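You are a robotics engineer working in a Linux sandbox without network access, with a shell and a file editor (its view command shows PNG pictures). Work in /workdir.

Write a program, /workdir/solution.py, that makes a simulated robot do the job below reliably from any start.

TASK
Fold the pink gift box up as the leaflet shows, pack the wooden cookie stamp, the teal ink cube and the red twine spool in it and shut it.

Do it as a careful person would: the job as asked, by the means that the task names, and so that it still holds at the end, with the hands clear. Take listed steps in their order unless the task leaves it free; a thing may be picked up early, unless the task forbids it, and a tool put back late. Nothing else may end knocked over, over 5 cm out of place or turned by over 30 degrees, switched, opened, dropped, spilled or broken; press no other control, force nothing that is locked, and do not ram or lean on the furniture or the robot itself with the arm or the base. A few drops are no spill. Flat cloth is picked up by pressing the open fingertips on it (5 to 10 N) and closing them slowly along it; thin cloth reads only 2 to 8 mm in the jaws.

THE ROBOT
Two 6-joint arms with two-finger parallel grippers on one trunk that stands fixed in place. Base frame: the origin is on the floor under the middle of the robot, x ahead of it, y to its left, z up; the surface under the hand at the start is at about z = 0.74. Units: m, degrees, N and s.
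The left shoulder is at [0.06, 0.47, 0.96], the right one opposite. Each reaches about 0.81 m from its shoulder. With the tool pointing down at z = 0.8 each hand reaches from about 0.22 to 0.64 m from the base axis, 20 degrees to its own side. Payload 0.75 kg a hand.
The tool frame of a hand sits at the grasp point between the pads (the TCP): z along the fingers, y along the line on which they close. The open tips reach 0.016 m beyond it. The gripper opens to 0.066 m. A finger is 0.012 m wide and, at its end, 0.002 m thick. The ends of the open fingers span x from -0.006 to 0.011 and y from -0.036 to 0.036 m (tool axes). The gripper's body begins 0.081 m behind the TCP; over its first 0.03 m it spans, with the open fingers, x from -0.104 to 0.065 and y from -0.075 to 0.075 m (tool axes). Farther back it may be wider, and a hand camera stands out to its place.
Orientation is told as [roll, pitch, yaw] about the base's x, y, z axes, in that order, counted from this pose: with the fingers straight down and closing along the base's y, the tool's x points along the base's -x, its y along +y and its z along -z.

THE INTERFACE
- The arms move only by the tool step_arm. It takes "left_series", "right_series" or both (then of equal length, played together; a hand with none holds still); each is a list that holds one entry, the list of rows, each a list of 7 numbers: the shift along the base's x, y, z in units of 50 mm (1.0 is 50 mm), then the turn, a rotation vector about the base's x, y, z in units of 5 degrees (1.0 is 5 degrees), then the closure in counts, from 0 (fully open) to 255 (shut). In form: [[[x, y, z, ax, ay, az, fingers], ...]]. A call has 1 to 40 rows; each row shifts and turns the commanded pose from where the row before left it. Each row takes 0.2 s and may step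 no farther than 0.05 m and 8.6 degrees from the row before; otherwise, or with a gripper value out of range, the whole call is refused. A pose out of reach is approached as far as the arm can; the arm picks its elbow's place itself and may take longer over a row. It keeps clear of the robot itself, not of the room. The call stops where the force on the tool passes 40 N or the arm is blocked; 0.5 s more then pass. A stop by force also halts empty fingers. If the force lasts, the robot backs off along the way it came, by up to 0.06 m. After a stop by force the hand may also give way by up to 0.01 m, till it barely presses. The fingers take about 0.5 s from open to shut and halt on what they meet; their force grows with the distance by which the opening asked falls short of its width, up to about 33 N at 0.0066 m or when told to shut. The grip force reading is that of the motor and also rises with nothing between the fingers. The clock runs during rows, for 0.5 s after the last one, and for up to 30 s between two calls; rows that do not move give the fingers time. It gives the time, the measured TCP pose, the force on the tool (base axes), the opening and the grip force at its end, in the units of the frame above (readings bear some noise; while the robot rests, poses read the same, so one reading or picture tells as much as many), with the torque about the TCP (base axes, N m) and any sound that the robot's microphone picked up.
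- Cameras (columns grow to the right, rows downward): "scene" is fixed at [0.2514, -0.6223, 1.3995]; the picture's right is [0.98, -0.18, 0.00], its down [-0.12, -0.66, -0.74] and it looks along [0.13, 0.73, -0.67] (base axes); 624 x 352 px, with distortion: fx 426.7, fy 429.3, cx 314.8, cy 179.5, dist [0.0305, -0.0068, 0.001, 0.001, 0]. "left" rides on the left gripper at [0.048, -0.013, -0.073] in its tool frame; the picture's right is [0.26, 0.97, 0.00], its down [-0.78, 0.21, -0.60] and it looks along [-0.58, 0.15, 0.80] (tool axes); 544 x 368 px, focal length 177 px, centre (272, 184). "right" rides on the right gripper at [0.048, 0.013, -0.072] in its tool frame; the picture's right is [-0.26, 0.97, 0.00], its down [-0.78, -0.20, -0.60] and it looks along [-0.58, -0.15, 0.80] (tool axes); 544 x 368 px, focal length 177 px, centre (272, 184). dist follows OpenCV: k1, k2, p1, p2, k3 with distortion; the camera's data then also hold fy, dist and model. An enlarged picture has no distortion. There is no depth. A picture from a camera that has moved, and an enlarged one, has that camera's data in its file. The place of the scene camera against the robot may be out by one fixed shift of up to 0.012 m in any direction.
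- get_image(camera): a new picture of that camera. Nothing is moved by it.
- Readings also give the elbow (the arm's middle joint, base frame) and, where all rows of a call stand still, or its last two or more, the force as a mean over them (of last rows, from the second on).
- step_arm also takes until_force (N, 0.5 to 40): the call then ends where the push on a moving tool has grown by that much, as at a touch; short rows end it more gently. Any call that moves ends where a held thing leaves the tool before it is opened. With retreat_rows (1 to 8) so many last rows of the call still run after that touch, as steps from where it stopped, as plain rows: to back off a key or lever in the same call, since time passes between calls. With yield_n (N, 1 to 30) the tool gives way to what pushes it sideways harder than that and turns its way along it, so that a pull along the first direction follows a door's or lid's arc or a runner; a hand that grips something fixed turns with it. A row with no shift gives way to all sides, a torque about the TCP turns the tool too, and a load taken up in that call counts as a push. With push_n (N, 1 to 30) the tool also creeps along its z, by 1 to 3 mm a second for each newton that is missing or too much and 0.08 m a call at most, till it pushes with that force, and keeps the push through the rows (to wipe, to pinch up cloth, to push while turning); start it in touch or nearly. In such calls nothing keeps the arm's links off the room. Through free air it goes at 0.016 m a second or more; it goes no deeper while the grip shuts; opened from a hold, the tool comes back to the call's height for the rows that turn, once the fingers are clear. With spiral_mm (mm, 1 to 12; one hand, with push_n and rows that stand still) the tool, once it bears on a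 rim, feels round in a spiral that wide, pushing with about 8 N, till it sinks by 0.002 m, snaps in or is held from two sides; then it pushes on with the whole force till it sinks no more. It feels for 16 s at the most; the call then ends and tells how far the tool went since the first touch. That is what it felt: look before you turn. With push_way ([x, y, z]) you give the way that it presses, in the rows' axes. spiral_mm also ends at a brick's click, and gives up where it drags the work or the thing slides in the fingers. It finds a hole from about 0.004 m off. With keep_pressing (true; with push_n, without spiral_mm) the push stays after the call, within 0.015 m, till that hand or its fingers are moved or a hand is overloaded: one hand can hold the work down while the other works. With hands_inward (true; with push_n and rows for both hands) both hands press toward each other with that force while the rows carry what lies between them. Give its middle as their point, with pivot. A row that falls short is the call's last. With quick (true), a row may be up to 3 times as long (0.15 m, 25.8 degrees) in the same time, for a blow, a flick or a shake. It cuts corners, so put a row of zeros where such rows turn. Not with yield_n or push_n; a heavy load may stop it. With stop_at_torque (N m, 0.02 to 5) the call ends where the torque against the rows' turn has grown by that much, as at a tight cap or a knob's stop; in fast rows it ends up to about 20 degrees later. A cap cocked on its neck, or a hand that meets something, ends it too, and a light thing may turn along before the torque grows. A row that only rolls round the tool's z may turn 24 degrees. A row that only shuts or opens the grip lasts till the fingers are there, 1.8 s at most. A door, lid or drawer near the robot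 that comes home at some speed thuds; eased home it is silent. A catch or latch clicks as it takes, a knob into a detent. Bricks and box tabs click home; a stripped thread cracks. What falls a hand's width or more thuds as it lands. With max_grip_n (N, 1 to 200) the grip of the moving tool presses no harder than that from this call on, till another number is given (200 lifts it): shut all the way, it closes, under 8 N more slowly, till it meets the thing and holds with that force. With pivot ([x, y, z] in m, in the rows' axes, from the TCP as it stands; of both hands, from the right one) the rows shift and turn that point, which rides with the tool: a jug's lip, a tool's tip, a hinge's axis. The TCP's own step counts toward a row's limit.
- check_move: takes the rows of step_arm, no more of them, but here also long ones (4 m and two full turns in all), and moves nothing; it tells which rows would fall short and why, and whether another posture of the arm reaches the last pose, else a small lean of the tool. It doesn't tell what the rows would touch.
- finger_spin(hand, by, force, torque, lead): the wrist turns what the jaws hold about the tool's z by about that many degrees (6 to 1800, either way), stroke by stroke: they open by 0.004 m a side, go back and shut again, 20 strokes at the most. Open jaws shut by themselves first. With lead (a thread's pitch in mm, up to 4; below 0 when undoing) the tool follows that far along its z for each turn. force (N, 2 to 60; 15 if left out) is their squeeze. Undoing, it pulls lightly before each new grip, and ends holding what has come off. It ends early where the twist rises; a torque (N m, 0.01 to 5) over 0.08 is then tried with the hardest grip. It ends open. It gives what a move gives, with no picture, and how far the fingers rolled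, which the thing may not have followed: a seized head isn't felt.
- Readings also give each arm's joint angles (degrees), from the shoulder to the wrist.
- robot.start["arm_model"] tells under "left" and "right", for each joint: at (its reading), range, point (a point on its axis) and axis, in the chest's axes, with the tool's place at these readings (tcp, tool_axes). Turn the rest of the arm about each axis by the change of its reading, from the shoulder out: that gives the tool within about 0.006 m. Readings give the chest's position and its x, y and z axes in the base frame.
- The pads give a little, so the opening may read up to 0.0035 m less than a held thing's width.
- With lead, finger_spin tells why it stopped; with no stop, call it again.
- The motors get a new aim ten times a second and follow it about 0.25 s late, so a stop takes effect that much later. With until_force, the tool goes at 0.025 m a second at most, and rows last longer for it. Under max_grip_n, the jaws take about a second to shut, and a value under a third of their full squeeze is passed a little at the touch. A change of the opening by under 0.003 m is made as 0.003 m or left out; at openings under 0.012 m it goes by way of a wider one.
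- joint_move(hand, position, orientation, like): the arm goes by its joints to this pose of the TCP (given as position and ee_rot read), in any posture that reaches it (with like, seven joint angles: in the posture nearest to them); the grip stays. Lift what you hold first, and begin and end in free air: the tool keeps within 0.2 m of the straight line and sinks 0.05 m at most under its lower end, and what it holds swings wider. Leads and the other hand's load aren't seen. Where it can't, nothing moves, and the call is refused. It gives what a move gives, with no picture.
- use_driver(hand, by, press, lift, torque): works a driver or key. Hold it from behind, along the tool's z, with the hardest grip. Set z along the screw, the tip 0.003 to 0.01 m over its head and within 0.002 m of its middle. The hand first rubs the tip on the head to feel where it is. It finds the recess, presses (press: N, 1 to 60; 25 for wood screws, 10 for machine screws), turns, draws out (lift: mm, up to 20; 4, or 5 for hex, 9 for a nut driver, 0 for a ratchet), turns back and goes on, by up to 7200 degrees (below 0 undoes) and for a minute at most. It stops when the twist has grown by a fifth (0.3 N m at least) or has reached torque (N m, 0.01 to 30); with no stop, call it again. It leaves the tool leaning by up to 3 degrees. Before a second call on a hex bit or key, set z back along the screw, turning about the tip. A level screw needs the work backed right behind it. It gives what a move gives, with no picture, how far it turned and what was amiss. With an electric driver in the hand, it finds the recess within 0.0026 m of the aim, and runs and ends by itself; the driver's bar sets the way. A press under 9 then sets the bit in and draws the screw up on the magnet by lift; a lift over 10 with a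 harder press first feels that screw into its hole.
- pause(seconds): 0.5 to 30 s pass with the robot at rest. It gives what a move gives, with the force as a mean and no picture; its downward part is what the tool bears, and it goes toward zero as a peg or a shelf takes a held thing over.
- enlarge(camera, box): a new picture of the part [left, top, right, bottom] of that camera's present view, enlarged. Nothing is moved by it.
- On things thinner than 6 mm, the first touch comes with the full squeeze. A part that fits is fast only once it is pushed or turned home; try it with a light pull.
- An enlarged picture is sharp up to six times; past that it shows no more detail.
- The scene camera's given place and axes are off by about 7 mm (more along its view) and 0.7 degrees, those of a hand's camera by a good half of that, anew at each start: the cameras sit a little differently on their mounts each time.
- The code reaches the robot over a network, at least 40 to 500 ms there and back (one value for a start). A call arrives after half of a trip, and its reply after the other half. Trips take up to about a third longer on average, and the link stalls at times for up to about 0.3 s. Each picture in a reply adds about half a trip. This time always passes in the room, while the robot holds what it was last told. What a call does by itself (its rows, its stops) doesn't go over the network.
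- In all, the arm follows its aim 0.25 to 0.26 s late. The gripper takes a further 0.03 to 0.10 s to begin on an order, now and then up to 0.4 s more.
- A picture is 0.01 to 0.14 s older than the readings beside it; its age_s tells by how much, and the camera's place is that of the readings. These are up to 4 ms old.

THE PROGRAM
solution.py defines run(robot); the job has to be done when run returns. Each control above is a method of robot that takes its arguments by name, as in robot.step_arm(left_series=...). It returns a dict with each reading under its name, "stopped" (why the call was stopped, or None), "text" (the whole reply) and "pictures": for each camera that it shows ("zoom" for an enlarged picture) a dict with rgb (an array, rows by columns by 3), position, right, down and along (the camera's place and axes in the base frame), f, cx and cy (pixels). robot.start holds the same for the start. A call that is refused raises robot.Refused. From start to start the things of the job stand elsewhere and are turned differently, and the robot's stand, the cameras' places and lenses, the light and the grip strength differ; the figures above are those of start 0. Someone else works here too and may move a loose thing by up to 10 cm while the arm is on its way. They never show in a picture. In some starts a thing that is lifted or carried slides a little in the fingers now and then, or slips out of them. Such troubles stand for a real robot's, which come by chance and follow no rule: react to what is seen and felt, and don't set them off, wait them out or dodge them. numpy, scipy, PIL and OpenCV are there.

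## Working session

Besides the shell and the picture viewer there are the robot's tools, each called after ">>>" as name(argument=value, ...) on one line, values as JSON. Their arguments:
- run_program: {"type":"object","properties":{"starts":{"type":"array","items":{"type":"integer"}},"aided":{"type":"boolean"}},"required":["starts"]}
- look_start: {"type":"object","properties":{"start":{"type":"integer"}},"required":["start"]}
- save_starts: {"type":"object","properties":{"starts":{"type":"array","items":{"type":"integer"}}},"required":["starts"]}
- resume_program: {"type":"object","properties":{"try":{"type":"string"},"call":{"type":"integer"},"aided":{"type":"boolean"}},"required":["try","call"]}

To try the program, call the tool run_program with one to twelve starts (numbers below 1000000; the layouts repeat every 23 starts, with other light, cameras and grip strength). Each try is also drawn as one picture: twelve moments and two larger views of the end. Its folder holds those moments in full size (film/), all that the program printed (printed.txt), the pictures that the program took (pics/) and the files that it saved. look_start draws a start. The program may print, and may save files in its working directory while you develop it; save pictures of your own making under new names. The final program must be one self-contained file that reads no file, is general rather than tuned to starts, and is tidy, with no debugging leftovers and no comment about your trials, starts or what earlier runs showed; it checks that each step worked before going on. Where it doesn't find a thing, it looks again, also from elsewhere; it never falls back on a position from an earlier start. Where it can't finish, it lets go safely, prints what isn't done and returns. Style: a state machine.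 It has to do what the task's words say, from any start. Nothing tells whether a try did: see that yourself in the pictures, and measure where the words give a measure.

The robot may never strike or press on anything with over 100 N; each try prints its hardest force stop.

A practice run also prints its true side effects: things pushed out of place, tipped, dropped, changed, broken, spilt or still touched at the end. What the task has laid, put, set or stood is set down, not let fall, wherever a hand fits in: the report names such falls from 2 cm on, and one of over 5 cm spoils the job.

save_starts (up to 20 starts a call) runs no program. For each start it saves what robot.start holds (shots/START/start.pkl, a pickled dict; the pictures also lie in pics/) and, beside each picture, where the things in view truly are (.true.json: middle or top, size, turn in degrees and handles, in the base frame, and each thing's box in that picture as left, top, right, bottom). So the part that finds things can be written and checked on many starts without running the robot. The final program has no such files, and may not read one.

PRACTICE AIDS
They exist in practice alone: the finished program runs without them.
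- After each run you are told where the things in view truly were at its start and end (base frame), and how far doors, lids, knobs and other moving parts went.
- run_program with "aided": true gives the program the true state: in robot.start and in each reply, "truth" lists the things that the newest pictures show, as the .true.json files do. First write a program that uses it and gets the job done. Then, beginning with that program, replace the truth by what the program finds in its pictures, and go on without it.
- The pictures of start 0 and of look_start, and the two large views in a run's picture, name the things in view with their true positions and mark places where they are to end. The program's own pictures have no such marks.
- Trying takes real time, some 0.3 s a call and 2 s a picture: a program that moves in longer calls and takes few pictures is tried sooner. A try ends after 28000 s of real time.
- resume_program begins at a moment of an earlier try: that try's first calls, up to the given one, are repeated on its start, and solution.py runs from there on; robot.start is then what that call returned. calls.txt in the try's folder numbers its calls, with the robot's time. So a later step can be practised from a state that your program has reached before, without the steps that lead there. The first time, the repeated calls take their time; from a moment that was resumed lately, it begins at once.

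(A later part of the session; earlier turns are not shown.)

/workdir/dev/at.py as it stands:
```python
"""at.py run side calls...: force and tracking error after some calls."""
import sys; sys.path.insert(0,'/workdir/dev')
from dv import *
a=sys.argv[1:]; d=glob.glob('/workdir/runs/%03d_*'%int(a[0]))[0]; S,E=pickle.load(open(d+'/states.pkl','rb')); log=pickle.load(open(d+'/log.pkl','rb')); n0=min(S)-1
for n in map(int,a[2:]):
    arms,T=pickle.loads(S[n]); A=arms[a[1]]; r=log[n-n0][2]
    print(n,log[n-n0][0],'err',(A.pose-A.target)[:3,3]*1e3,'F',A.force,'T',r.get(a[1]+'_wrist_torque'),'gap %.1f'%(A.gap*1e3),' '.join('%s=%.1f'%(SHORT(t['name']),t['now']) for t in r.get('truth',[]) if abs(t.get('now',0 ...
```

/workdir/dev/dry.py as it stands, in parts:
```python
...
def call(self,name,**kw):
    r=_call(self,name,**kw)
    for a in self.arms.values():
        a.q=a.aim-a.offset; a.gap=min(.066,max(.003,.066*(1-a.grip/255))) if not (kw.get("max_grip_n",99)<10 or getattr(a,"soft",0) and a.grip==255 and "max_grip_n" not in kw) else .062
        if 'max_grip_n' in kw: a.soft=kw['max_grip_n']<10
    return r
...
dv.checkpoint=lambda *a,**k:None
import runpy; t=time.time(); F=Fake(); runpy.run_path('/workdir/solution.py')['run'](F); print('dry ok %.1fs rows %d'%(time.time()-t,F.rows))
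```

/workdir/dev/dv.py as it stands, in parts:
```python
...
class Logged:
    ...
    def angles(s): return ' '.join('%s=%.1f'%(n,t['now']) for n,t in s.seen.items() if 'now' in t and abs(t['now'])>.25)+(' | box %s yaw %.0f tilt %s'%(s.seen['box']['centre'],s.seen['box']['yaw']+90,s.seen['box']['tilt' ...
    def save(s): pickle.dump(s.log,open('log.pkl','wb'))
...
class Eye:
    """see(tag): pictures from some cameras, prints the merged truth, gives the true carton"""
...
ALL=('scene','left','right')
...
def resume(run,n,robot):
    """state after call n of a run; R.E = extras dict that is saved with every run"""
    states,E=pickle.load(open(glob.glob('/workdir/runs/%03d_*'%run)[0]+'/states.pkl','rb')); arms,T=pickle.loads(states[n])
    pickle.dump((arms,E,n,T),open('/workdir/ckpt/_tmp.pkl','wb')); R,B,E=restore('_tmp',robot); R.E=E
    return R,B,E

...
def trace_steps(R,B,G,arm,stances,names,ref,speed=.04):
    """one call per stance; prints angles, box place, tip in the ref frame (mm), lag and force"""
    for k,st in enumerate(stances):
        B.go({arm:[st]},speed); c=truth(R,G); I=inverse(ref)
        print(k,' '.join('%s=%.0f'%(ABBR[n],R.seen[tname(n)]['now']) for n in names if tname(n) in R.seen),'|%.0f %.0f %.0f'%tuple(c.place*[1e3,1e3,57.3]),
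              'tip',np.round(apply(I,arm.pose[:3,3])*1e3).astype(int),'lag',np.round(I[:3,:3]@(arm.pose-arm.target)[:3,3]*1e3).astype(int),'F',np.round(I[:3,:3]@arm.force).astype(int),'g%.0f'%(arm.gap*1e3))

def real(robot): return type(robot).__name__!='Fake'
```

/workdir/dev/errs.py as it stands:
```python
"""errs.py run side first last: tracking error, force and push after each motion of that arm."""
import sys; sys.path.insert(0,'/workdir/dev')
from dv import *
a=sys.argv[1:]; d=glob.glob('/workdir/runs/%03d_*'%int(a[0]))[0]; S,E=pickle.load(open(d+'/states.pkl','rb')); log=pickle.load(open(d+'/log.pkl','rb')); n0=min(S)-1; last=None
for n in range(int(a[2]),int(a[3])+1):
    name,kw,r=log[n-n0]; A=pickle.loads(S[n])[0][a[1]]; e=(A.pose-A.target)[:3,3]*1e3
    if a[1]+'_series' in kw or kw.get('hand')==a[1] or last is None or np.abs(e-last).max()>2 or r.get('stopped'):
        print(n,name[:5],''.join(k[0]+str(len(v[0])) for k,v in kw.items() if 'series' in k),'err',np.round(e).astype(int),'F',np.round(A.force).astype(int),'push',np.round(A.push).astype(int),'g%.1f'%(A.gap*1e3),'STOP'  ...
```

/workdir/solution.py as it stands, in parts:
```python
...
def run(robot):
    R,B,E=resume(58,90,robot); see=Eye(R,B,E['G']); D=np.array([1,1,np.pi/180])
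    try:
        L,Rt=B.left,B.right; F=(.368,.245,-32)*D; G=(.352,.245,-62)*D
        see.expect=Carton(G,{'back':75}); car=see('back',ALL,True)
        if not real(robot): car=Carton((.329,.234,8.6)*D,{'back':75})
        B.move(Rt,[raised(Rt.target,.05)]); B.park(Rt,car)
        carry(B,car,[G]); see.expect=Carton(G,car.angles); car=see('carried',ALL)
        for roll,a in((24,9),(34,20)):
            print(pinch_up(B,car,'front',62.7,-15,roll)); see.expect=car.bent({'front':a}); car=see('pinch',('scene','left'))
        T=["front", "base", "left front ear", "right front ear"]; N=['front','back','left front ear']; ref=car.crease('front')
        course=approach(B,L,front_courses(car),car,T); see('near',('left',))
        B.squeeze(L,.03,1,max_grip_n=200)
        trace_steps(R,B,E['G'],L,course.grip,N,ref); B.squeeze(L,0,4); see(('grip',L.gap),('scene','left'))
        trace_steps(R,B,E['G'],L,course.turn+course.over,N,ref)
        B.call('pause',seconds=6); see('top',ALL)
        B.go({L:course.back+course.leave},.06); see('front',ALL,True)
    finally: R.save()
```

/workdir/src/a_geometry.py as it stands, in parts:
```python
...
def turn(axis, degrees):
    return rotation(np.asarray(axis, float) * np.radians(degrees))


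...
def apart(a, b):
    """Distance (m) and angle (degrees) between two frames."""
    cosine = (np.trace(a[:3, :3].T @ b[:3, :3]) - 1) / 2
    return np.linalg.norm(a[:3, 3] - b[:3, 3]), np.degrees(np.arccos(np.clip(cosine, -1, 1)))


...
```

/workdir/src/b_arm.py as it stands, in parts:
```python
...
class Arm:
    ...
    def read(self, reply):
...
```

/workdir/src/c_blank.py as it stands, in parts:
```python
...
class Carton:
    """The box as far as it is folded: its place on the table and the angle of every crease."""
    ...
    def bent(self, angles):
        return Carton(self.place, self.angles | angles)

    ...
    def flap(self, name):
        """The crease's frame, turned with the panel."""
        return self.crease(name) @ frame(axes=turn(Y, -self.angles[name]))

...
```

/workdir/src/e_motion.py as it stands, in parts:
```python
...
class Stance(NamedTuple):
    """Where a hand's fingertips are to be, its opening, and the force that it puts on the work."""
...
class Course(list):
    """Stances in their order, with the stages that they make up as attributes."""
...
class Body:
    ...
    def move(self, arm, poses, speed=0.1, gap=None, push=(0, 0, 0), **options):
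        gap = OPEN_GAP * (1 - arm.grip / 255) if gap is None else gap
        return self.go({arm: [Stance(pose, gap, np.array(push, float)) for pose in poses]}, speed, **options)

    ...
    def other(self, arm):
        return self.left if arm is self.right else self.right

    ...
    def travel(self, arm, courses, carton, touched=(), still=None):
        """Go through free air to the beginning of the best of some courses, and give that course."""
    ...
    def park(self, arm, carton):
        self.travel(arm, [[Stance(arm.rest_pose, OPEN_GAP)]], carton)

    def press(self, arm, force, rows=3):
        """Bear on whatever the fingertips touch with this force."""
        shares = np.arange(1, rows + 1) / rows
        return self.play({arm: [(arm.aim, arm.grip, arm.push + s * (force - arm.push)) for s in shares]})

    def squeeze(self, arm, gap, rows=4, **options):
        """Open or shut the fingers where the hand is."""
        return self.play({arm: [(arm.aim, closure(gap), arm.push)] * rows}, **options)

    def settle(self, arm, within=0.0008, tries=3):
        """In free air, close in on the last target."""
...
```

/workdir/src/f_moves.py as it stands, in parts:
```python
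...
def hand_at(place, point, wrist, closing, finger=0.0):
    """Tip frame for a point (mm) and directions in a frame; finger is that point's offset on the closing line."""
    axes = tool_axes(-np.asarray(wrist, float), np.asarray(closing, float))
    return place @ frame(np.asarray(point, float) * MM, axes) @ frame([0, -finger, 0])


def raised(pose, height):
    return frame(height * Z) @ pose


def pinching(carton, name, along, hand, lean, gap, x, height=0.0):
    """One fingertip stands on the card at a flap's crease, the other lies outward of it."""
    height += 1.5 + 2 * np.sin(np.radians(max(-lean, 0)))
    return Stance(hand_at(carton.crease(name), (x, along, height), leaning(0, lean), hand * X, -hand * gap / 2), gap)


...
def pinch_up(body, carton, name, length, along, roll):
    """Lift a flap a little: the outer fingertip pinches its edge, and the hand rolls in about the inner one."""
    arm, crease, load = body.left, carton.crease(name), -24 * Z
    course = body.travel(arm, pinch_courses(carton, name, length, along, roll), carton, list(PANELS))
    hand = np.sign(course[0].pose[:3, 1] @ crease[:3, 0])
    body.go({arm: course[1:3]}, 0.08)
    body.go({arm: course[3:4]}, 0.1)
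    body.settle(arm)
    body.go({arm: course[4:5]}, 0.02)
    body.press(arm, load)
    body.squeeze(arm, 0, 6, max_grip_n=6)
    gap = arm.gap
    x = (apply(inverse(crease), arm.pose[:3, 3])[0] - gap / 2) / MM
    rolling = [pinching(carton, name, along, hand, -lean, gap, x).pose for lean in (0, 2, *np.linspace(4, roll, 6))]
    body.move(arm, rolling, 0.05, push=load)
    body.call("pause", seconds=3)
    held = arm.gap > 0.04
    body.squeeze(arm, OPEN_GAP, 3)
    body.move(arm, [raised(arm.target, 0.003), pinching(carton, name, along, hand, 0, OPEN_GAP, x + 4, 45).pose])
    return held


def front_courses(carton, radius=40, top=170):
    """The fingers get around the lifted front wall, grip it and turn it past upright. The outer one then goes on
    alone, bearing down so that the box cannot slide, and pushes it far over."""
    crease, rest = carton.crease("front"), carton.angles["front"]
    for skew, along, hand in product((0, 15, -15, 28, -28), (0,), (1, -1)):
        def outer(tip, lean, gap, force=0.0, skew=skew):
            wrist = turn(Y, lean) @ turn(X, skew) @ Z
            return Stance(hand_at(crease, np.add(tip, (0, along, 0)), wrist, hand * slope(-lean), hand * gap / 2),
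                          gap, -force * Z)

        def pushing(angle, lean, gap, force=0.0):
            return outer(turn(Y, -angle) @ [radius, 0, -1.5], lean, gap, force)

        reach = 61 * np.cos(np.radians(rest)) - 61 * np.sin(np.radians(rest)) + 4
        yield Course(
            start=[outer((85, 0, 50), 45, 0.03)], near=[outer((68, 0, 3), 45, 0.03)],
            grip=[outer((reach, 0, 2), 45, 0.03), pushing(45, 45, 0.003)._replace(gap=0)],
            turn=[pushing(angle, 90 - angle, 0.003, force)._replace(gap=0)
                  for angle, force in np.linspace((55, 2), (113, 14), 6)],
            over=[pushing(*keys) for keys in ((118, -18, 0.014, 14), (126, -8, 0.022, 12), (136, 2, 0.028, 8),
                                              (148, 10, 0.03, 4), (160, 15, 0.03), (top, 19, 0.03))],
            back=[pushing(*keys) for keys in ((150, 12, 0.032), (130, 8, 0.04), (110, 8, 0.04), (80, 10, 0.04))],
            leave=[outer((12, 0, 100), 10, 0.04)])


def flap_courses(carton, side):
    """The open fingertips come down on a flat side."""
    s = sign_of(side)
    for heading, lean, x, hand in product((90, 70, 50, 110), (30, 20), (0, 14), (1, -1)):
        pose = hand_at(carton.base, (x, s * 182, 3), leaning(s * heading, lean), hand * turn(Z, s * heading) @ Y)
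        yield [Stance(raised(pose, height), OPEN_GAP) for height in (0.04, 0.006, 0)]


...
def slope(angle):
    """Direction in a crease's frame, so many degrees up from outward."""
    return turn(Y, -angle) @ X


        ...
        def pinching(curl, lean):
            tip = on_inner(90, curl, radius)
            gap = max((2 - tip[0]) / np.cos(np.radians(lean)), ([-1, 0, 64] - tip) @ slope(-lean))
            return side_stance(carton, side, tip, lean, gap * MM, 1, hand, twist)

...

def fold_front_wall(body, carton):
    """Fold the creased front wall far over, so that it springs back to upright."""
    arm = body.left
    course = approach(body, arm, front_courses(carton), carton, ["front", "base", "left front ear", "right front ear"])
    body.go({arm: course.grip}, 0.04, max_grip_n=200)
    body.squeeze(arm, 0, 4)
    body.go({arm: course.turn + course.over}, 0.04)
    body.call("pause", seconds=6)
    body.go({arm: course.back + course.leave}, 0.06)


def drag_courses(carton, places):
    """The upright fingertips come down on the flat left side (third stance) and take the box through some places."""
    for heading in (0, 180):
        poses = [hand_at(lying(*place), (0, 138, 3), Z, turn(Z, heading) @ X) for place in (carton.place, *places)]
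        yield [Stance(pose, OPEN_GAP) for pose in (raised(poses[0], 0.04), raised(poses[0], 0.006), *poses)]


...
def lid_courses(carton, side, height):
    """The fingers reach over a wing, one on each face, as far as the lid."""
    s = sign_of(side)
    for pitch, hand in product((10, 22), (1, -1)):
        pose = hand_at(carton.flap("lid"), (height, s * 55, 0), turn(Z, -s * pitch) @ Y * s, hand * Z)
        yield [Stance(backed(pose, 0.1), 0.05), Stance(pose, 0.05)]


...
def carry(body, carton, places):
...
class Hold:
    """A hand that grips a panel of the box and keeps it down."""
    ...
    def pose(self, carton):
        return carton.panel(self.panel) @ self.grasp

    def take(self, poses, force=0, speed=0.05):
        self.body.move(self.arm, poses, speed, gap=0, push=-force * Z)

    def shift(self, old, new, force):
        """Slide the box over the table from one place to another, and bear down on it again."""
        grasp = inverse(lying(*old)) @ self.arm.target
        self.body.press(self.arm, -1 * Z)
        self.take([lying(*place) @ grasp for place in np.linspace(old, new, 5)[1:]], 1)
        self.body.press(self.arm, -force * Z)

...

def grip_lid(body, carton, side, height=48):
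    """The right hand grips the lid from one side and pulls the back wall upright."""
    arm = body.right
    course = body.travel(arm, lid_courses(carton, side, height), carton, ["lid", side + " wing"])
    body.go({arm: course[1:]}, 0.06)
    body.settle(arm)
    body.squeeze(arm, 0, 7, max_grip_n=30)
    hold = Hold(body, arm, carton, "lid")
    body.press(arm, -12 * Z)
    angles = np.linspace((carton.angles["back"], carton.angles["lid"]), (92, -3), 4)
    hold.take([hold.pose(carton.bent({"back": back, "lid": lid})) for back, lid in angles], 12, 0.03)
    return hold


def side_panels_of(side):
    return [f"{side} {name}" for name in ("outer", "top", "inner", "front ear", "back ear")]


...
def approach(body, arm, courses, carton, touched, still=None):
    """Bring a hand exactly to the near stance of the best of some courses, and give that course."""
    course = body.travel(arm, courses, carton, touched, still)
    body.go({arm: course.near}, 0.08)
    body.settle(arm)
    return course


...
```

```bash
cd /workdir; python3 dev/errs.py 60 left 108 120; python3 dev/at.py 60 left 108 109 110 111 112 116 117 118 119 120;  python3 dev/errs.py 58 left 116 140; cat runs/060_start16/calls.txt | tail -14
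```

```text
108 get_i  err [-2 -3 -3] F [ 0  0 -5] push [0 0 0] g65.5 
109 step_ l18 err [-2  0 -1] F [ 2 -2  4] push [0 0 0] g65.5 
110 step_ l4 err [-1  1 -1] F [-4  3  2] push [0 0 0] g65.5 
111 step_ l1 err [ 0  1 -1] F [-4  4  2] push [0 0 0] g65.5 
112 step_ l2 err [ 0 -1  1] F [ 0  0 -6] push [0 0 0] g65.5 
113 step_ l2 err [ 1 -1  0] F [-2  2  2] push [0 0 0] g65.5 
114 step_ l2 err [ 1 -1  0] F [-3  2  3] push [0 0 0] g65.5 
115 step_ l2 err [0 0 0] F [-5  3  7] push [0 0 0] g65.5 
116 step_ l3 err [0 0 0] F [ 4 -1 20] push [  0   0 -24] g65.8 
117 step_ l6 err [0 0 0] F [ 1 -1 18] push [  0   0 -24] g61.5 
118 step_ l8 err [ 0 -1 -1] F [-9  6 22] push [  0   0 -24] g61.0 
120 step_ l3 err [-1  0  0] F [-1  0  0] push [  0   0 -24] g66.0 STOP
108 get_image err [-1.76 -2.69 -2.58] F [ 0.4  0.1 -4.7] T None gap 65.5 Llid_wing=-2.9 back=75.5
109 step_arm err [-1.72 -0.21 -0.86] F [ 1.5 -1.7  3.7] T [0.05, 0.1, 0.06] gap 65.5 back=75.5
110 step_arm err [-1.03  0.84 -1.34] F [-4.4  3.3  1.6] T [-0.05, 0.0, 0.05] gap 65.5 back=75.5
111 step_arm err [-0.4   0.55 -0.74] F [-3.8  3.8  1.9] T [-0.07, -0.05, -0.03] gap 65.5 back=75.5
112 step_arm err [ 0.04 -1.12  1.17] F [-0.1  0.4 -6.2] T [0.03, -0.09, 0.03] gap 65.5 back=75.5
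116 step_arm err [ 0.03 -0.07 -0.06] F [ 3.7 -1.4 19.7] T [-0.52, -0.31, -0.02] gap 65.8 back=75.5
117 step_arm err [-0.06 -0.36 -0.46] F [ 1.3 -1.1 18.4] T [-0.64, -0.42, -0.02] gap 61.5 back=75.4
118 step_arm err [ 0.15 -0.54 -1.24] F [-8.7  5.7 22.1] T [-0.71, -0.33, -0.08] gap 61.0 front=25.5 back=75.4
119 pause err [ 0.19 -0.62 -1.23] F [-7.4  6.2 22.7] T [-0.7, -0.35, -0.07] gap 61.0 front=25.7 back=75.4
120 step_arm err [-0.83  0.34  0.  ] F [-1.1  0.2  0.4] T [0.25, 0.1, 0.05] gap 66.0 front=8.6 back=69.9
116 step_ l14 err [-1  3 -1] F [ 1 -1  3] push [0 0 0] g65.5 
117 step_ l4 err [0 3 1] F [-5  3  3] push [0 0 0] g65.5 
118 step_ l1 err [-1  3  0] F [-4  2  4] push [0 0 0] g65.5 
119 step_ l2 err [-1 -1  1] F [-4  4  3] push [0 0 0] g65.5 
120 step_ l2 err [-1  0 -1] F [ 2 -1  3] push [0 0 0] g65.5 
121 step_ l2 err [-2  1 -1] F [ 3 -3  0] push [0 0 0] g65.5 
122 step_ l2 err [-2  1  0] F [-1  0  4] push [0 0 0] g65.5 
123 step_ l3 err [-2  1  0] F [-1  1 18] push [  0   0 -24] g65.5 
124 step_ l6 err [0 0 0] F [-1  0 16] push [  0   0 -24] g60.5 
125 step_ l8 err [ 1  0 -1] F [-8  6 19] push [  0   0 -24] g60.2 
127 step_ l3 err [0 0 0] F [-5  3 20] push [  0   0 -24] g63.8 
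128 step_ l5 err [ 1 -1  0] F [ 6 -2 -3] push [0 0 0] g66.0 
131 step_ l2 err [ 0 -1  0] F [ 1 -1  3] push [0 0 0] g66.0 
132 step_ l4 err [1 0 1] F [-4  3  3] push [0 0 0] g66.0 
133 step_ l1 err [0 0 0] F [-4  3  4] push [0 0 0] g66.0 
134 step_ l2 err [ 1 -1  0] F [-3  3  3] push [0 0 0] g66.0 
135 step_ l3 err [ 1 -1  0] F [ 2 -1 17] push [  0   0 -24] g66.0 
136 step_ l6 err [ 1 -1  0] F [ 3 -3 16] push [  0   0 -24] g64.3 
137 step_ l8 err [ 1  0 -1] F [-7  6 20] push [  0   0 -24] g62.8 
139 step_ l3 err [ 0  0 -1] F [-8  6 22] push [  0   0 -24] g64.0 
140 step_ l5 err [ 0 -1 -1] F [ 5 -3 -3] push [0 0 0] g66.0 
108 194.9 s get_image
109 199.2 s step_arm
110 200.9 s step_arm
111 201.7 s step_arm
112 202.7 s step_arm
113 203.7 s step_arm
114 204.8 s step_arm
115 205.8 s step_arm
116 207.0 s step_arm
117 209.7 s step_arm
118 212.0 s step_arm
119 215.6 s pause
120 216.6 s step_arm
121 217.6 s step_arm
```

View /workdir/runs/060_start16/film.png

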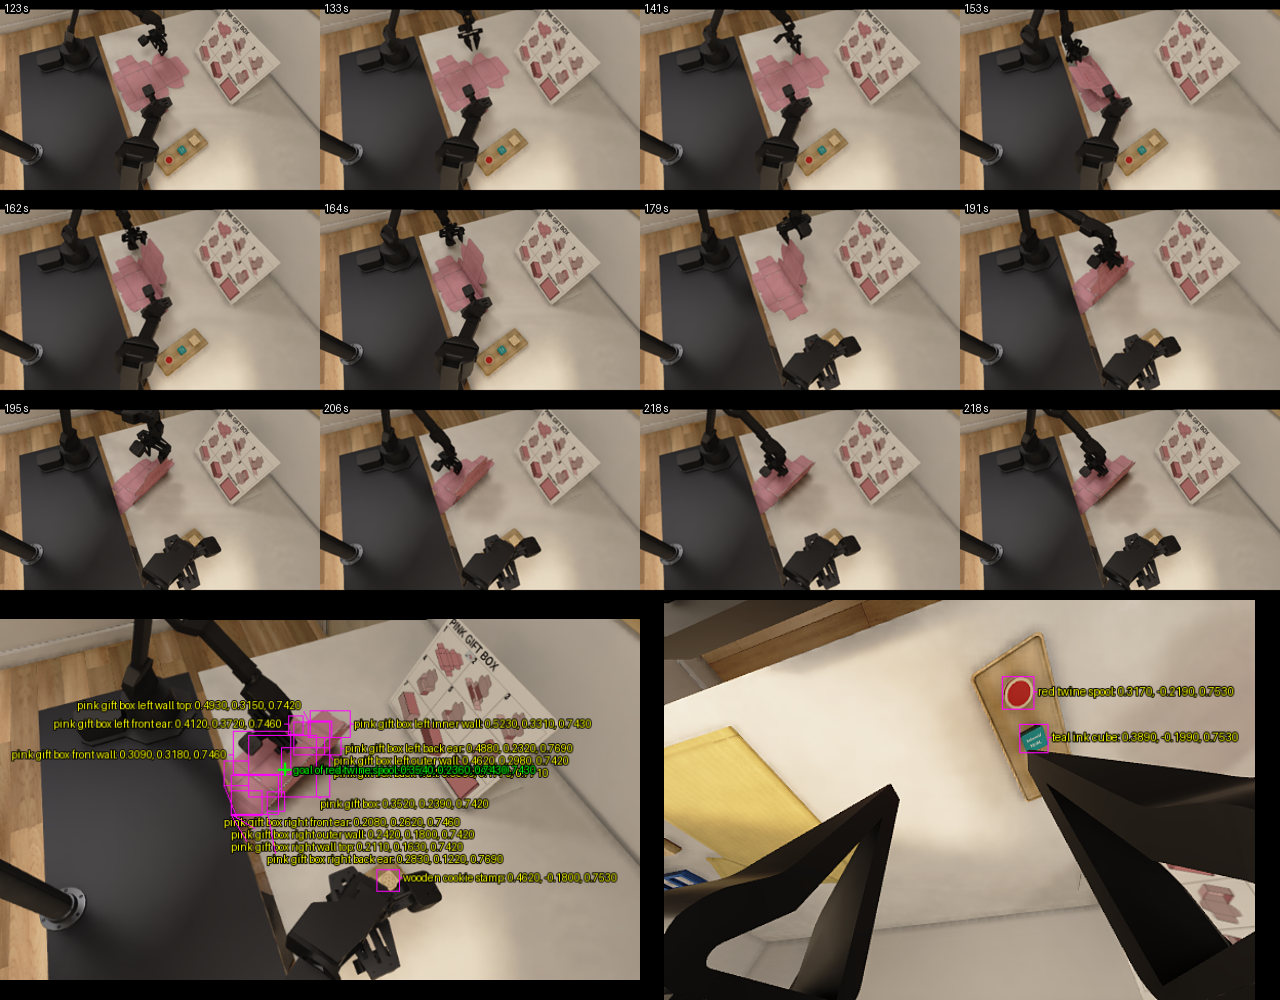

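```bash
cd /workdir; python3 - <<'E'
p='/workdir/src/f_moves.py'; s=open(p).read()
s=s.replace('''    body.squeeze(arm, OPEN_GAP, 3)
    body.move(arm, [raised(arm.target, 0.003), pinching(carton, name, along, hand, 0, OPEN_GAP, x + 4, 45).pose])
''','''    body.move(arm, rolling[-2:-5:-1], 0.05, push=load / 3)
    body.squeeze(arm, OPEN_GAP, 3)
    body.move(arm, [raised(arm.target, 0.003), pinching(carton, name, along, hand, 0, OPEN_GAP, x + 4, 45).pose])
''')
open(p,'w').write(s)
s=open('/workdir/solution.py').read()
s=s.replace("resume(58,90,robot)","resume(60,108,robot)").replace("        B.move(Rt,[raised(Rt.target,.05)]); B.park(Rt,car)\n        carry(B,car,[G]); see.expect=Carton(G,car.angles); car=see('carried',ALL)\n","").replace("        if not real(robot): car=Carton((.329,.234,8.6)*D,{'back':75})\n","")
open('/workdir/solution.py','w').write(s)
E
python3 dev/dry.py 2>&1 | grep -v '^[0-9]* ' | tail -20
```

```text
True
True
dry ok 0.3s rows 167
```

>>> resume_program(try="060_start16", call=108, aided=true)

```text
start 16: the program ran to its end; ended at 287 s after 62 calls; force stops 0; side effects: none; picture: runs/061_start16/film.png
truly, at the start (base frame, m): pink gift box middle [0.382, 0.183, 0.741], turned -91.0 degrees; wooden cookie stamp middle [0.462, -0.18, 0.753], turned 105.0 degrees; pink gift box inside top [0.386, 0.183, 0.743], turned -91.0 degrees; teal ink cube middle [0.389, -0.199, 0.753], turned 105.0 degrees; red twine spool middle [0.317, -0.219, 0.753], turned 105.0 degrees; pink gift box front wall middle [0.292, 0.184, 0.741], turned to 0.0 degrees (shut 90.0, open 0.0); narrow kit tray middle [0.389, -0.199, 0.745], turned 105.0 degrees; pink gift box right front ear middle [0.292, 0.068, 0.741], turned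 to -0.0 degrees (shut 90.0, open 0.0); pink gift box right outer wall middle [0.381, 0.058, 0.741], turned to -0.0 degrees (shut 90.0, open 0.0); pink gift box right wall top middle [0.38, 0.023, 0.741], turned to 0.0 degrees (shut 90.0, open 0.0); pink gift box back wall middle [0.473, 0.182, 0.741], turned to -0.0 degrees (shut 90.0, open 0.0); pink gift box left front ear middle [0.294, 0.3, 0.741], turned to -0.0 degrees (shut 90.0, open 0.0); pink gift box right inner wall middle [0.38, -0.011, 0.741], turned to 0.0 degrees (shut 90.0, open 0.0); pink gift box right back ear middle [0.47, 0.066, 0.741], turned to 0.0 degrees (shut 90.0, open 0.0); pink gift box left outer wall middle [0.383, 0.308, 0.741], turned to -0.0 degrees (shut 90.0, open 0.0); pink gift box left wall top middle [0.384, 0.343, 0.741], turned to 0.0 degrees (shut 90.0, open 0.0)
truly, at the end (base frame, m): pink gift box middle [0.379, 0.176, 0.741], turned -157.0 degrees; wooden cookie stamp middle [0.462, -0.18, 0.753], turned 105.0 degrees; pink gift box inside top [0.38, 0.172, 0.743], turned -157.0 degrees; teal ink cube middle [0.389, -0.199, 0.753], turned 105.0 degrees; red twine spool middle [0.317, -0.219, 0.753], turned 105.0 degrees; pink gift box front wall middle [0.349, 0.247, 0.767], turned to 53.8 degrees (shut 90.0, open 0.0); pink gift box left front ear middle [0.457, 0.291, 0.766], turned to 0.2 degrees (shut 90.0, open 0.0); pink gift box right front ear middle [0.242, 0.202, 0.766], turned to 1.0 degrees (shut 90.0, open 0.0); pink gift box left outer wall middle [0.494, 0.224, 0.742], turned to 0.0 degrees (shut 90.0, open 0.0); pink gift box back wall middle [0.406, 0.11, 0.771], turned to 66.5 degrees (shut 90.0, open 0.0); pink gift box right outer wall middle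 [0.263, 0.128, 0.742], turned to 0.1 degrees (shut 90.0, open 0.0); pink gift box lid middle [0.42, 0.077, 0.852], turned to 0.0 degrees (shut 90.0, open 0.0); pink gift box left wall top middle [0.526, 0.237, 0.742], turned to 0.1 degrees (shut 90.0, open 0.0); pink gift box right wall top middle [0.231, 0.115, 0.742], turned to -0.1 degrees (shut 90.0, open 0.0); pink gift box left back ear middle [0.513, 0.154, 0.769], turned to -1.3 degrees (shut 90.0, open 0.0); pink gift box right back ear middle [0.299, 0.065, 0.769], turned to -1.3 degrees (shut 90.0, open 0.0)
truly, parts that move: pink gift box front wall turns from 90 (shut) to 0 (open) degrees: 0 at the start, 0 to 111.2 on the way, 53.8 at the end; pink gift box right front ear turns from 90 (shut) to 0 (open) degrees: -0 at the start, -0 to 1 on the way, 1 at the end; pink gift box right outer wall turns from 90 (shut) to 0 (open) degrees: -0 at the start, -0 to 0.6 on the way, 0.1 at the end; pink gift box right wall top turns from 90 (shut) to 0 (open) degrees: 0 at the start, -0.3 to 0 on the way, -0.1 at the end; pink gift box back wall turns from 90 (shut) to 0 (open) degrees: -0 at the start, -0 to 86.1 on the way, 66.5 at the end; pink gift box left front ear turns from 90 (shut) to 0 (open) degrees: -0 at the start, -0 to 0.2 on the way, 0.2 at the end; pink gift box right inner wall turns from 90 (shut) to 0 (open) degrees: 0 at the start, 0 to 0.3 on the way, 0.1 at the end; pink gift box right back ear turns from 90 (shut) to 0 (open) degrees: 0 at the start, -1.4 to 0 on the way, -1.3 at the end
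[111] back B=76 Lw=-3 |351 238 -62.1 
True
[125] pinch F=8 B=74 |354 233 -61.5 
True
[141] pinch F=22 |356 231 -61.9 
[144] near  |356 231 -61.9 
0 F=22 B=73 Lfe=0 |356 231 -62 tip [32 -4 13] lag [ 4 -4  0] F [11  0 11] g30
1 F=40 B=71 Lfe=0 |352 232 -61 tip [27  1 29] lag [-1  1  1] F [-3 -4 -5] g2
[150] ('grip', 0.002) F=40 B=71 |352 232 -61.5 tilt3
0 F=49 B=71 Lfe=0 |353 231 -61 tip [23  0 33] lag [0 0 1] F [ 2  1 -3] g2
1 F=61 B=71 Lfe=0 |354 231 -61 tip [16  0 36] lag [ 0  0 -1] F [ 2  0 -2] g2
2 F=74 B=71 Lfe=0 |354 231 -61 tip [ 9 -1 37] lag [ 1 -1 -2] F [4 2 4] g2
3 F=86 B=71 Lfe=0 |355 231 -62 tip [ 2 -1 37] lag [ 2 -1 -3] F [4 4 3] g2
4 F=99 B=71 Lfe=0 |355 230 -62 tip [-6 -2 34] lag [ 2 -2 -5] F [6 4 3] g2
5 F=111 B=71 Lfe=0 |356 229 -63 tip [-14  -2  31] lag [ 1 -2 -6] F [7 4 4] g2
6 F=86 B=67 Lfe=0 |366 206 -65 tip [-21  -2  27] lag [ 3 -2 -7] F [-7 -4  0] g14
7 F=64 B=66 Lfe=0 |373 187 -67 tip [-30  -2  25] lag [ 3 -2 -7] F [-4 -2 -4] g23
8 F=58 B=66 Lfe=0 |376 181 -67 tip [-38  -1  24] lag [ 3 -1 -5] F [-6 -5 -5] g28
9 F=56 B=66 Lfe=0 |377 176 -67 tip [-46   0  22] lag [ 2  0 -3] F [-6 -3 -5] g28
10 F=54 B=66 Lfe=0 |378 175 -68 tip [-51   1  17] lag [ 1  1 -2] F [-2 -2  1] g28
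11 F=54 B=66 Lfe=0 |378 174 -68 tip [-54   0  13] lag [0 0 0] F [-2 -1  2] g28
[166] top F=54 B=66 |378 174 -67.7 
[170] front F=54 B=66 |378 174 -67.7
```

```bash
cd /workdir; python3 - <<'E'
p='/workdir/src/f_moves.py'; s=open(p).read()
a=s.index('def front_courses'); b=s.index('def flap_courses')
s=s[:a]+'''def front_courses(carton, radius=44, top=170):
    """The fingers get around the lifted front wall, grip it and turn it past upright. The outer one then goes on
    alone, bearing down so that the box cannot slide, and pushes it far over."""
    crease, rest = carton.crease("front"), np.radians(carton.angles["front"])
    for skew, hand in product((0, 14, -14, 26, -26), (1, -1)):
        def outer(tip, lean, gap, force=0.0):
            wrist = turn(Y, lean) @ turn(X, skew) @ Z
            return Stance(hand_at(crease, tip, wrist, hand * slope(-lean), hand * gap / 2), gap, -force * Z)

        def pushing(angle, lean, gap, force=0.0):
            return outer(turn(Y, -angle) @ [radius, 0, -1.5], lean, gap, force)

        def gripping(angle, force=0.0):
            return pushing(angle, 90 - angle, CARD, force)._replace(gap=0)

        yield Course(
            start=[outer((85, 0, 50), 45, 0.03)], near=[outer((68, 0, 6), 45, 0.03)],
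            grip=[outer((61 * (np.cos(rest) - np.sin(rest)) + 9, 0, 6), 45, 0.03), gripping(45)],
            upright=[gripping(*keys) for keys in ((56, 0), (68, 3), (79, 8), (90, 28))],
            over=[gripping(90, 18), gripping(102, 18), gripping(114, 18), pushing(118, -20, 0.012, 18),
                  pushing(126, -10, 0.022, 15), pushing(136, 1, 0.028, 10), pushing(148, 10, 0.03, 4),
                  pushing(160, 15, 0.03), pushing(top, 19, 0.03)],
            back=[pushing(*keys) for keys in ((150, 12, 0.032, 6), (130, 8, 0.04, 6), (110, 8, 0.04), (80, 10, 0.04))],
            leave=[outer((12, 0, 100), 10, 0.04)])


'''+s[b:]
a=s.index('def fold_front_wall'); b=s.index('def drag_courses')
s=s[:a]+'''def fold_front_wall(body, carton):
    """Fold the creased front wall far over, so that it springs back to upright."""
    arm = body.left
    course = approach(body, arm, front_courses(carton), carton, ["front", "base", "left front ear", "right front ear"])
    body.go({arm: course.grip}, 0.04, max_grip_n=200)
    body.squeeze(arm, 0, 4)
    body.go({arm: course.upright}, 0.04)
    radius = (arm.pose[2, 3] - TABLE - CARD / 2) / MM
    course = min(front_courses(carton, radius), key=lambda other: apart(other[0].pose, course[0].pose)[1])
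    body.go({arm: course.over}, 0.04)
    body.call("pause", seconds=6)
    body.go({arm: course.back + course.leave}, 0.06)


'''+s[b:]
open(p,'w').write(s)
E
cat > solution.py <<'E'
import sys; sys.path.insert(0,'/workdir/dev')
from dv import *
def run(robot):
    R,B,E=resume(61,141,robot); see=Eye(R,B,E['G']); D=np.array([1,1,np.pi/180])
    try:
        L,Rt=B.left,B.right; F=(.368,.245,-32)*D; G=(.352,.245,-62)*D
        see.expect=Carton(G,{'back':75,'front':22}); car=see('back',ALL,True)
        T=["front", "base", "left front ear", "right front ear"]; N=['front','back','left front ear']; ref=car.crease('front')
        course=approach(B,L,front_courses(car),car,T)
        B.squeeze(L,.03,1,max_grip_n=200)
        trace_steps(R,B,E['G'],L,course.grip,N,ref); B.squeeze(L,0,4); see(('grip',L.gap),('scene','left'))
        trace_steps(R,B,E['G'],L,course.upright,N,ref)
        radius = (L.pose[2, 3] - TABLE - CARD / 2) / MM; print('radius',radius)
        course = min(front_courses(car, radius), key=lambda other: apart(other[0].pose, course[0].pose)[1])
        trace_steps(R,B,E['G'],L,course.over,N,ref)
        B.call('pause',seconds=6); see('top',ALL)
        B.go({L:course.back+course.leave},.06); see('front',ALL,True)
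    finally: R.save()
E
python3 dev/dry.py 2>&1 | grep -v '^[0-9]* ' | tail -20
```

```text
radius 43.9999995650649
dry ok 0.2s rows 79
```

>>> resume_program(try="061_start16", call=141, aided=true)

```text
start 16: the program ran to its end; ended at 291 s after 35 calls; force stops 0; side effects: none; picture: runs/062_start16/film.png
truly, at the start (base frame, m): pink gift box middle [0.382, 0.183, 0.741], turned -91.0 degrees; wooden cookie stamp middle [0.462, -0.18, 0.753], turned 105.0 degrees; pink gift box inside top [0.386, 0.183, 0.743], turned -91.0 degrees; teal ink cube middle [0.389, -0.199, 0.753], turned 105.0 degrees; red twine spool middle [0.317, -0.219, 0.753], turned 105.0 degrees; pink gift box front wall middle [0.292, 0.184, 0.741], turned to 0.0 degrees (shut 90.0, open 0.0); narrow kit tray middle [0.389, -0.199, 0.745], turned 105.0 degrees; pink gift box right front ear middle [0.292, 0.068, 0.741], turned to -0.0 degrees (shut 90.0, open 0.0); pink gift box right outer wall middle [0.381, 0.058, 0.741], turned to -0.0 degrees (shut 90.0, open 0.0); pink gift box right wall top middle [0.38, 0.023, 0.741], turned to 0.0 degrees (shut 90.0, open 0.0); pink gift box back wall middle [0.473, 0.182, 0.741], turned to -0.0 degrees (shut 90.0, open 0.0); pink gift box left front ear middle [0.294, 0.3, 0.741], turned to -0.0 degrees (shut 90.0, open 0.0); pink gift box right inner wall middle [0.38, -0.011, 0.741], turned to 0.0 degrees (shut 90.0, open 0.0); pink gift box right back ear middle [0.47, 0.066, 0.741], turned to 0.0 degrees (shut 90.0, open 0.0); pink gift box left outer wall middle [0.383, 0.308, 0.741], turned to -0.0 degrees (shut 90.0, open 0.0); pink gift box left wall top middle [0.384, 0.343, 0.741], turned to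 0.0 degrees (shut 90.0, open 0.0)
truly, at the end (base frame, m): pink gift box middle [0.381, 0.182, 0.741], turned -154.0 degrees; wooden cookie stamp middle [0.462, -0.18, 0.753], turned 105.0 degrees; pink gift box inside top [0.383, 0.179, 0.743], turned -154.0 degrees; teal ink cube middle [0.389, -0.199, 0.753], turned 105.0 degrees; red twine spool middle [0.317, -0.219, 0.753], turned 105.0 degrees; pink gift box front wall middle [0.348, 0.251, 0.767], turned to 55.7 degrees (shut 90.0, open 0.0); pink gift box left front ear middle [0.452, 0.301, 0.766], turned to 0.2 degrees (shut 90.0, open 0.0); pink gift box right front ear middle [0.244, 0.199, 0.767], turned to 1.0 degrees (shut 90.0, open 0.0); pink gift box left outer wall middle [0.493, 0.237, 0.742], turned to 0.0 degrees (shut 90.0, open 0.0); pink gift box back wall middle [0.413, 0.118, 0.771], turned to 66.6 degrees (shut 90.0, open 0.0); pink gift box right outer wall middle [0.269, 0.127, 0.742], turned to 0.0 degrees (shut 90.0, open 0.0); pink gift box lid middle [0.429, 0.086, 0.852], turned to -0.2 degrees (shut 90.0, open 0.0); pink gift box left wall top middle [0.525, 0.253, 0.742], turned to 0.1 degrees (shut 90.0, open 0.0); pink gift box left back ear middle [0.517, 0.169, 0.769], turned to -1.3 degrees (shut 90.0, open 0.0); pink gift box right wall top middle [0.238, 0.112, 0.742], turned to -0.1 degrees (shut 90.0, open 0.0); pink gift box right back ear middle [0.309, 0.067, 0.769], turned to -1.3 degrees (shut 90.0, open 0.0)
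truly, parts that move: pink gift box front wall turns from 90 (shut) to 0 (open) degrees: 0 at the start, 0 to 114.9 on the way, 55.7 at the end; pink gift box right front ear turns from 90 (shut) to 0 (open) degrees: -0 at the start, -0 to 1 on the way, 1 at the end; pink gift box right outer wall turns from 90 (shut) to 0 (open) degrees: -0 at the start, -0 to 0.3 on the way, 0 at the end; pink gift box right wall top turns from 90 (shut) to 0 (open) degrees: 0 at the start, -0.1 to 0 on the way, -0.1 at the end; pink gift box back wall turns from 90 (shut) to 0 (open) degrees: -0 at the start, -0 to 75.5 on the way, 66.6 at the end; pink gift box left front ear turns from 90 (shut) to 0 (open) degrees: -0 at the start, -0 to 0.2 on the way, 0.2 at the end; pink gift box right inner wall turns from 90 (shut) to 0 (open) degrees: 0 at the start, 0 to 0 on the way, 0 at the end; pink gift box right back ear turns from 90 (shut) to 0 (open) degrees: 0 at the start, -1.4 to 0 on the way, -1.3 at the end
[144] back F=22 B=73 |356 231 -61.9 
0 F=22 B=73 Lfe=0 |356 231 -62 tip [33  0 17] lag [1 0 1] F [4 3 4] g30
1 F=39 B=70 Lfe=0 |356 233 -62 tip [31 -1 33] lag [-1 -1  2] F [-2 -4 -5] g2
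[155] ('grip', 0.002) F=39 B=70 |356 233 -61.7 tilt3
0 F=50 B=70 Lfe=0 |356 231 -61 tip [24  0 38] lag [0 0 2] F [ 1  1 -3] g2
1 F=62 B=70 Lfe=0 |357 231 -61 tip [17 -1 42] lag [ 1 -1  1] F [ 1  1 -4] g2
2 F=75 B=70 Lfe=0 |357 233 -62 tip [10 -2 41] lag [ 2 -2 -2] F [3 4 2] g2
3 F=88 B=70 Lfe=0 |356 235 -61 tip [ 4 -2 39] lag [ 4 -2 -5] F [ 4  4 14] g2
radius 38.82789904652345
0 F=90 B=70 Lfe=0 |356 235 -61 tip [ 3 -2 39] lag [ 3 -2  0] F [ 8  4 18] g2
1 F=102 B=70 Lfe=0 |356 235 -61 tip [-5 -2 38] lag [ 3 -2  0] F [ 8  4 17] g2
2 F=115 B=70 Lfe=0 |356 235 -61 tip [-14  -2  35] lag [ 2 -2  0] F [ 8  6 16] g2
3 F=90 B=68 Lfe=0 |369 211 -63 tip [-20  -3  24] lag [ 3 -3 -8] F [-6 -4  0] g13
4 F=69 B=66 Lfe=0 |376 193 -64 tip [-28  -2  23] lag [ 4 -2 -7] F [-6 -5 -6] g22
5 F=60 B=67 Lfe=0 |378 186 -64 tip [-37  -1  23] lag [ 4 -1 -6] F [-6 -3 -4] g28
6 F=59 B=67 Lfe=0 |380 183 -64 tip [-44  -1  22] lag [ 3 -1 -3] F [-5 -4 -5] g28
7 F=58 B=67 Lfe=0 |381 181 -64 tip [-49  -1  19] lag [ 1 -1  0] F [-4 -2  0] g28
8 F=56 B=67 Lfe=0 |381 181 -64 tip [-51   0  14] lag [1 0 1] F [-2 -1  3] g31
[172] top F=56 B=67 |381 181 -64.0 
[176] front F=56 B=67 Lw=-3 |381 181 -64.0
```

```bash
cd /workdir
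python3 - <<'E'
p='/workdir/src/f_moves.py'; s=open(p).read()
a=s.index('def grip_lid'); b=s.index('def side_panels_of')
s=s[:a]+'''def grip_lid(body, carton, side, force, height=48):
    """The right hand grips the lid from one side and bears down along it."""
    arm = body.right
    course = body.travel(arm, lid_courses(carton, side, height), carton, ["lid", side + " wing"])
    body.go({arm: course[1:]}, 0.06)
    body.settle(arm)
    body.squeeze(arm, 0, 7, max_grip_n=30)
    body.press(arm, -force * carton.flap("back")[:3, 0])
    return Hold(body, arm, carton, "lid")


def pull_upright(hold, carton):
    angles = np.linspace((carton.angles["back"], carton.angles["lid"]), (95, -5), 4)
    hold.take([hold.pose(carton.bent({"back": back, "lid": lid})) for back, lid in angles], 12, 0.03)


'''+s[b:]
a=s.index('            upright=[gripping'); b=s.index('            back=[pushing(*keys)')
s=s[:a]+'''            turn=[gripping(angle, force) for angle, force in np.linspace((56, 1), (114, 10), 6)],
            over=[pushing(*keys) for keys in ((118, -20, 0.012, 10), (126, -10, 0.022, 8), (136, 1, 0.028, 6),
                                              (148, 10, 0.03, 3), (160, 15, 0.03), (top, 19, 0.03))],
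'''+s[b:]
s=s.replace('''    body.go({arm: course.upright}, 0.04)
    radius = (arm.pose[2, 3] - TABLE - CARD / 2) / MM
    course = min(front_courses(carton, radius), key=lambda other: apart(other[0].pose, course[0].pose)[1])
    body.go({arm: course.over}, 0.04)
''','''    body.go({arm: course.turn + course.over}, 0.04)
''')
s=s.replace("((150, 12, 0.032, 6), (130, 8, 0.04, 6),","((150, 12, 0.032), (130, 8, 0.04),")
open(p,'w').write(s)
E
cat > solution.py <<'E'
import sys; sys.path.insert(0,'/workdir/dev')
from dv import *
def run(robot):
    R,B,E=resume(61,141,robot); see=Eye(R,B,E['G']); D=np.array([1,1,np.pi/180])
    try:
        L,Rt=B.left,B.right; F=(.368,.245,-32)*D; G=(.352,.245,-62)*D
        see.expect=Carton(G,{'back':75,'front':22}); car=see('back',ALL,True)
        B.move(L,[raised(L.target,.03)])
        hold=grip_lid(B,car,'right',16); see.expect=car; car=see(('lid',Rt.gap),ALL)
        T=["front", "base", "left front ear", "right front ear"]; N=['front','back','left front ear']; ref=car.crease('front')
        course=approach(B,L,front_courses(car),car,T)
        B.squeeze(L,.03,1,max_grip_n=200)
        trace_steps(R,B,E['G'],L,course.grip,N,ref); B.squeeze(L,0,4); see(('grip',L.gap),('scene','left'))
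        trace_steps(R,B,E['G'],L,course.turn+course.over,N,ref)
        B.call('pause',seconds=6); see('top',ALL)
        B.go({L:course.back+course.leave},.06); see.expect=car.bent({'front':88,'left front ear':-30,'right front ear':-30}); car=see('front',ALL,True)
        if car.angles['front']<80: return
        B.park(L,car); pull_upright(hold,car); see.expect=car.bent({'back':90}); car=see('upright',ALL)
        hold.shift(car.place,F,12); see.expect=Carton(F,car.angles); car=see('shifted',ALL)
    finally: R.save()
E
python3 dev/dry.py 2>&1 | grep -v '^[0-9]* ' | tail -20
```

```text
dry ok 0.2s rows 143
```

>>> resume_program(try="061_start16", call=141, aided=true)

```text
start 16: the program crashed; ended at 297 s after 40 calls; force stops 1, the hardest at 44 N; side effects: gift box front is still touched; gift box lid is still touched; picture: runs/063_start16/film.png
truly, at the start (base frame, m): pink gift box middle [0.382, 0.183, 0.741], turned -91.0 degrees; wooden cookie stamp middle [0.462, -0.18, 0.753], turned 105.0 degrees; pink gift box inside top [0.386, 0.183, 0.743], turned -91.0 degrees; teal ink cube middle [0.389, -0.199, 0.753], turned 105.0 degrees; red twine spool middle [0.317, -0.219, 0.753], turned 105.0 degrees; pink gift box front wall middle [0.292, 0.184, 0.741], turned to 0.0 degrees (shut 90.0, open 0.0); narrow kit tray middle [0.389, -0.199, 0.745], turned 105.0 degrees; pink gift box right front ear middle [0.292, 0.068, 0.741], turned to -0.0 degrees (shut 90.0, open 0.0); pink gift box right outer wall middle [0.381, 0.058, 0.741], turned to -0.0 degrees (shut 90.0, open 0.0); pink gift box right wall top middle [0.38, 0.023, 0.741], turned to 0.0 degrees (shut 90.0, open 0.0); pink gift box back wall middle [0.473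, 0.182, 0.741], turned to -0.0 degrees (shut 90.0, open 0.0); pink gift box left front ear middle [0.294, 0.3, 0.741], turned to -0.0 degrees (shut 90.0, open 0.0); pink gift box right inner wall middle [0.38, -0.011, 0.741], turned to 0.0 degrees (shut 90.0, open 0.0); pink gift box right back ear middle [0.47, 0.066, 0.741], turned to 0.0 degrees (shut 90.0, open 0.0); pink gift box left outer wall middle [0.383, 0.308, 0.741], turned to -0.0 degrees (shut 90.0, open 0.0); pink gift box left wall top middle [0.384, 0.343, 0.741], turned to 0.0 degrees (shut 90.0, open 0.0)
truly, at the end (base frame, m): pink gift box middle [0.361, 0.229, 0.741], turned -154.0 degrees; wooden cookie stamp middle [0.462, -0.18, 0.753], turned 105.0 degrees; pink gift box inside top [0.362, 0.225, 0.743], turned -154.0 degrees; teal ink cube middle [0.389, -0.199, 0.753], turned 105.0 degrees; red twine spool middle [0.317, -0.219, 0.753], turned 105.0 degrees; pink gift box front wall middle [0.346, 0.259, 0.76], turned to 144.7 degrees (shut 90.0, open 0.0); pink gift box right lid wing middle [0.307, 0.098, 0.857], turned to 0.0 degrees (shut 90.0, open 0.0); pink gift box lid middle [0.402, 0.144, 0.857], turned to 1.6 degrees (shut 90.0, open 0.0); pink gift box back wall middle [0.391, 0.167, 0.772], turned to 72.3 degrees (shut 90.0, open 0.0); pink gift box right back ear middle [0.286, 0.116, 0.77], turned to -1.3 degrees (shut 90.0, open 0.0); pink gift box left front ear middle [0.446, 0.315, 0.766], turned to -19.9 degrees (shut 90.0, open 0.0); pink gift box tuck flap middle [0.412, 0.123, 0.939], turned to 0.1 degrees (shut 90.0, open 0.0); pink gift box left outer wall middle [0.473, 0.284, 0.742], turned to 0.2 degrees (shut 90.0, open 0.0); pink gift box right front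 ear middle [0.24, 0.215, 0.766], turned to -19.9 degrees (shut 90.0, open 0.0); pink gift box left back ear middle [0.495, 0.218, 0.77], turned to -1.3 degrees (shut 90.0, open 0.0); pink gift box right outer wall middle [0.248, 0.174, 0.742], turned to 0.2 degrees (shut 90.0, open 0.0)
truly, parts that move: pink gift box front wall turns from 90 (shut) to 0 (open) degrees: 0 at the start, 0 to 145.1 on the way, 144.7 at the end; pink gift box right front ear turns from 90 (shut) to 0 (open) degrees: -0 at the start, -21.1 to 1 on the way, -19.9 at the end; pink gift box right outer wall turns from 90 (shut) to 0 (open) degrees: -0 at the start, -0 to 1.1 on the way, 0.2 at the end; pink gift box right wall top turns from 90 (shut) to 0 (open) degrees: 0 at the start, -0.1 to 0 on the way, -0.1 at the end; pink gift box back wall turns from 90 (shut) to 0 (open) degrees: -0 at the start, -0 to 73 on the way, 72.3 at the end; pink gift box left front ear turns from 90 (shut) to 0 (open) degrees: -0 at the start, -21.1 to 0.2 on the way, -19.9 at the end; pink gift box right inner wall turns from 90 (shut) to 0 (open) degrees: 0 at the start, 0 to 0.1 on the way, 0.1 at the end; pink gift box right back ear turns from 90 (shut) to 0 (open) degrees: 0 at the start, -1.4 to 0 on the way, -1.3 at the end
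[144] back F=22 B=73 |356 231 -61.9 
[157] ('lid', 0.0018) B=71 lid=3 |356 231 -61.5 
0 F=22 B=70 Lfe=0 |356 231 -62 tip [32 -2 17] lag [-1 -2  0] F [2 3 3] g30
1 F=38 B=71 Lfe=0 |355 231 -62 tip [29 -1 33] lag [-2 -1  2] F [-3 -4 -7] g2
[168] ('grip', 0.002) F=38 lid=7 |355 231 -61.8 tilt5
0 F=50 B=70 Lfe=0 |354 232 -62 tip [25 -1 36] lag [ 1 -1  0] F [ 4  2 -2] g2
1 F=62 B=70 Lfe=0 |354 232 -62 tip [19 -1 40] lag [ 2 -1 -1] F [ 4  2 -2] g2
2 F=75 B=69 Lfe=0 |353 233 -62 tip [12 -1 41] lag [ 4 -1 -2] F [9 5 4] g2
3 F=87 B=69 Lfe=0 |354 233 -62 tip [ 5 -2 41] lag [ 5 -2 -3] F [10  6  4] g2
4 F=100 B=68 Lfe=0 |354 233 -62 tip [-3 -2 39] lag [ 7 -2 -4] F [12  6  4] g2
5 F=113 B=68 Lfe=0 |354 234 -62 tip [-10  -2  35] lag [ 8 -2 -6] F [15  5  4] g2
6 F=120 B=67 Lfe=0 |354 234 -62 tip [-18  -2  31] lag [ 7 -2 -7] F [-4 -4 -3] g12
7 F=127 B=68 Lfe=0 |354 234 -62 tip [-26  -2  29] lag [ 9 -2 -5] F [-3 -5 -4] g23
8 F=136 B=65 Lfe=-1 |353 235 -63 tip [-34  -2  27] lag [10 -2 -5] F [ 0 -4 -1] g27
9 F=140 B=66 Lfe=-5 |354 235 -63 tip [-39  -3  28] lag [13 -3  0] F [ 7 -4 10] g32
10 F=144 B=68 Lfe=-12 |357 232 -64 tip [-44  -5  28] lag [11 -5  7] F [14 -2 28] g32
  [180] row 1 (left hand): the force on the tool passed its limit at 44 N (the readings are from a
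Traceback (most recent call last):
  File "solution.py", line 14, in run
    trace_steps(R,B,E['G'],L,course.turn+course.over,N,ref)
    ~~~~~~~~~~~^^^^^^^^^^^^^^^^^^^^^^^^^^^^^^^^^^^^^^^^^^^^
  File "/workdir/dev/dv.py", line 153, in trace_steps
    B.go({arm:[st]},speed); c=truth(R,G); I=inverse(ref)
    ~~~~^^^^^^^^^^^^^^^^^^
  File "/workdir/src/e_motion.py", line 141, in go
    return self.play(self.trace(courses, speed), **options)
           ~~~~~~~~~^^^^^^^^^^^^^^^^^^^^^^^^^^^^^^^^^^^^^^^
  File "/workdir/src/e_motion.py", line 127, in play
    raise Trouble("a hand was stopped on its way")
dv.Trouble: a hand was stopped on its way
```

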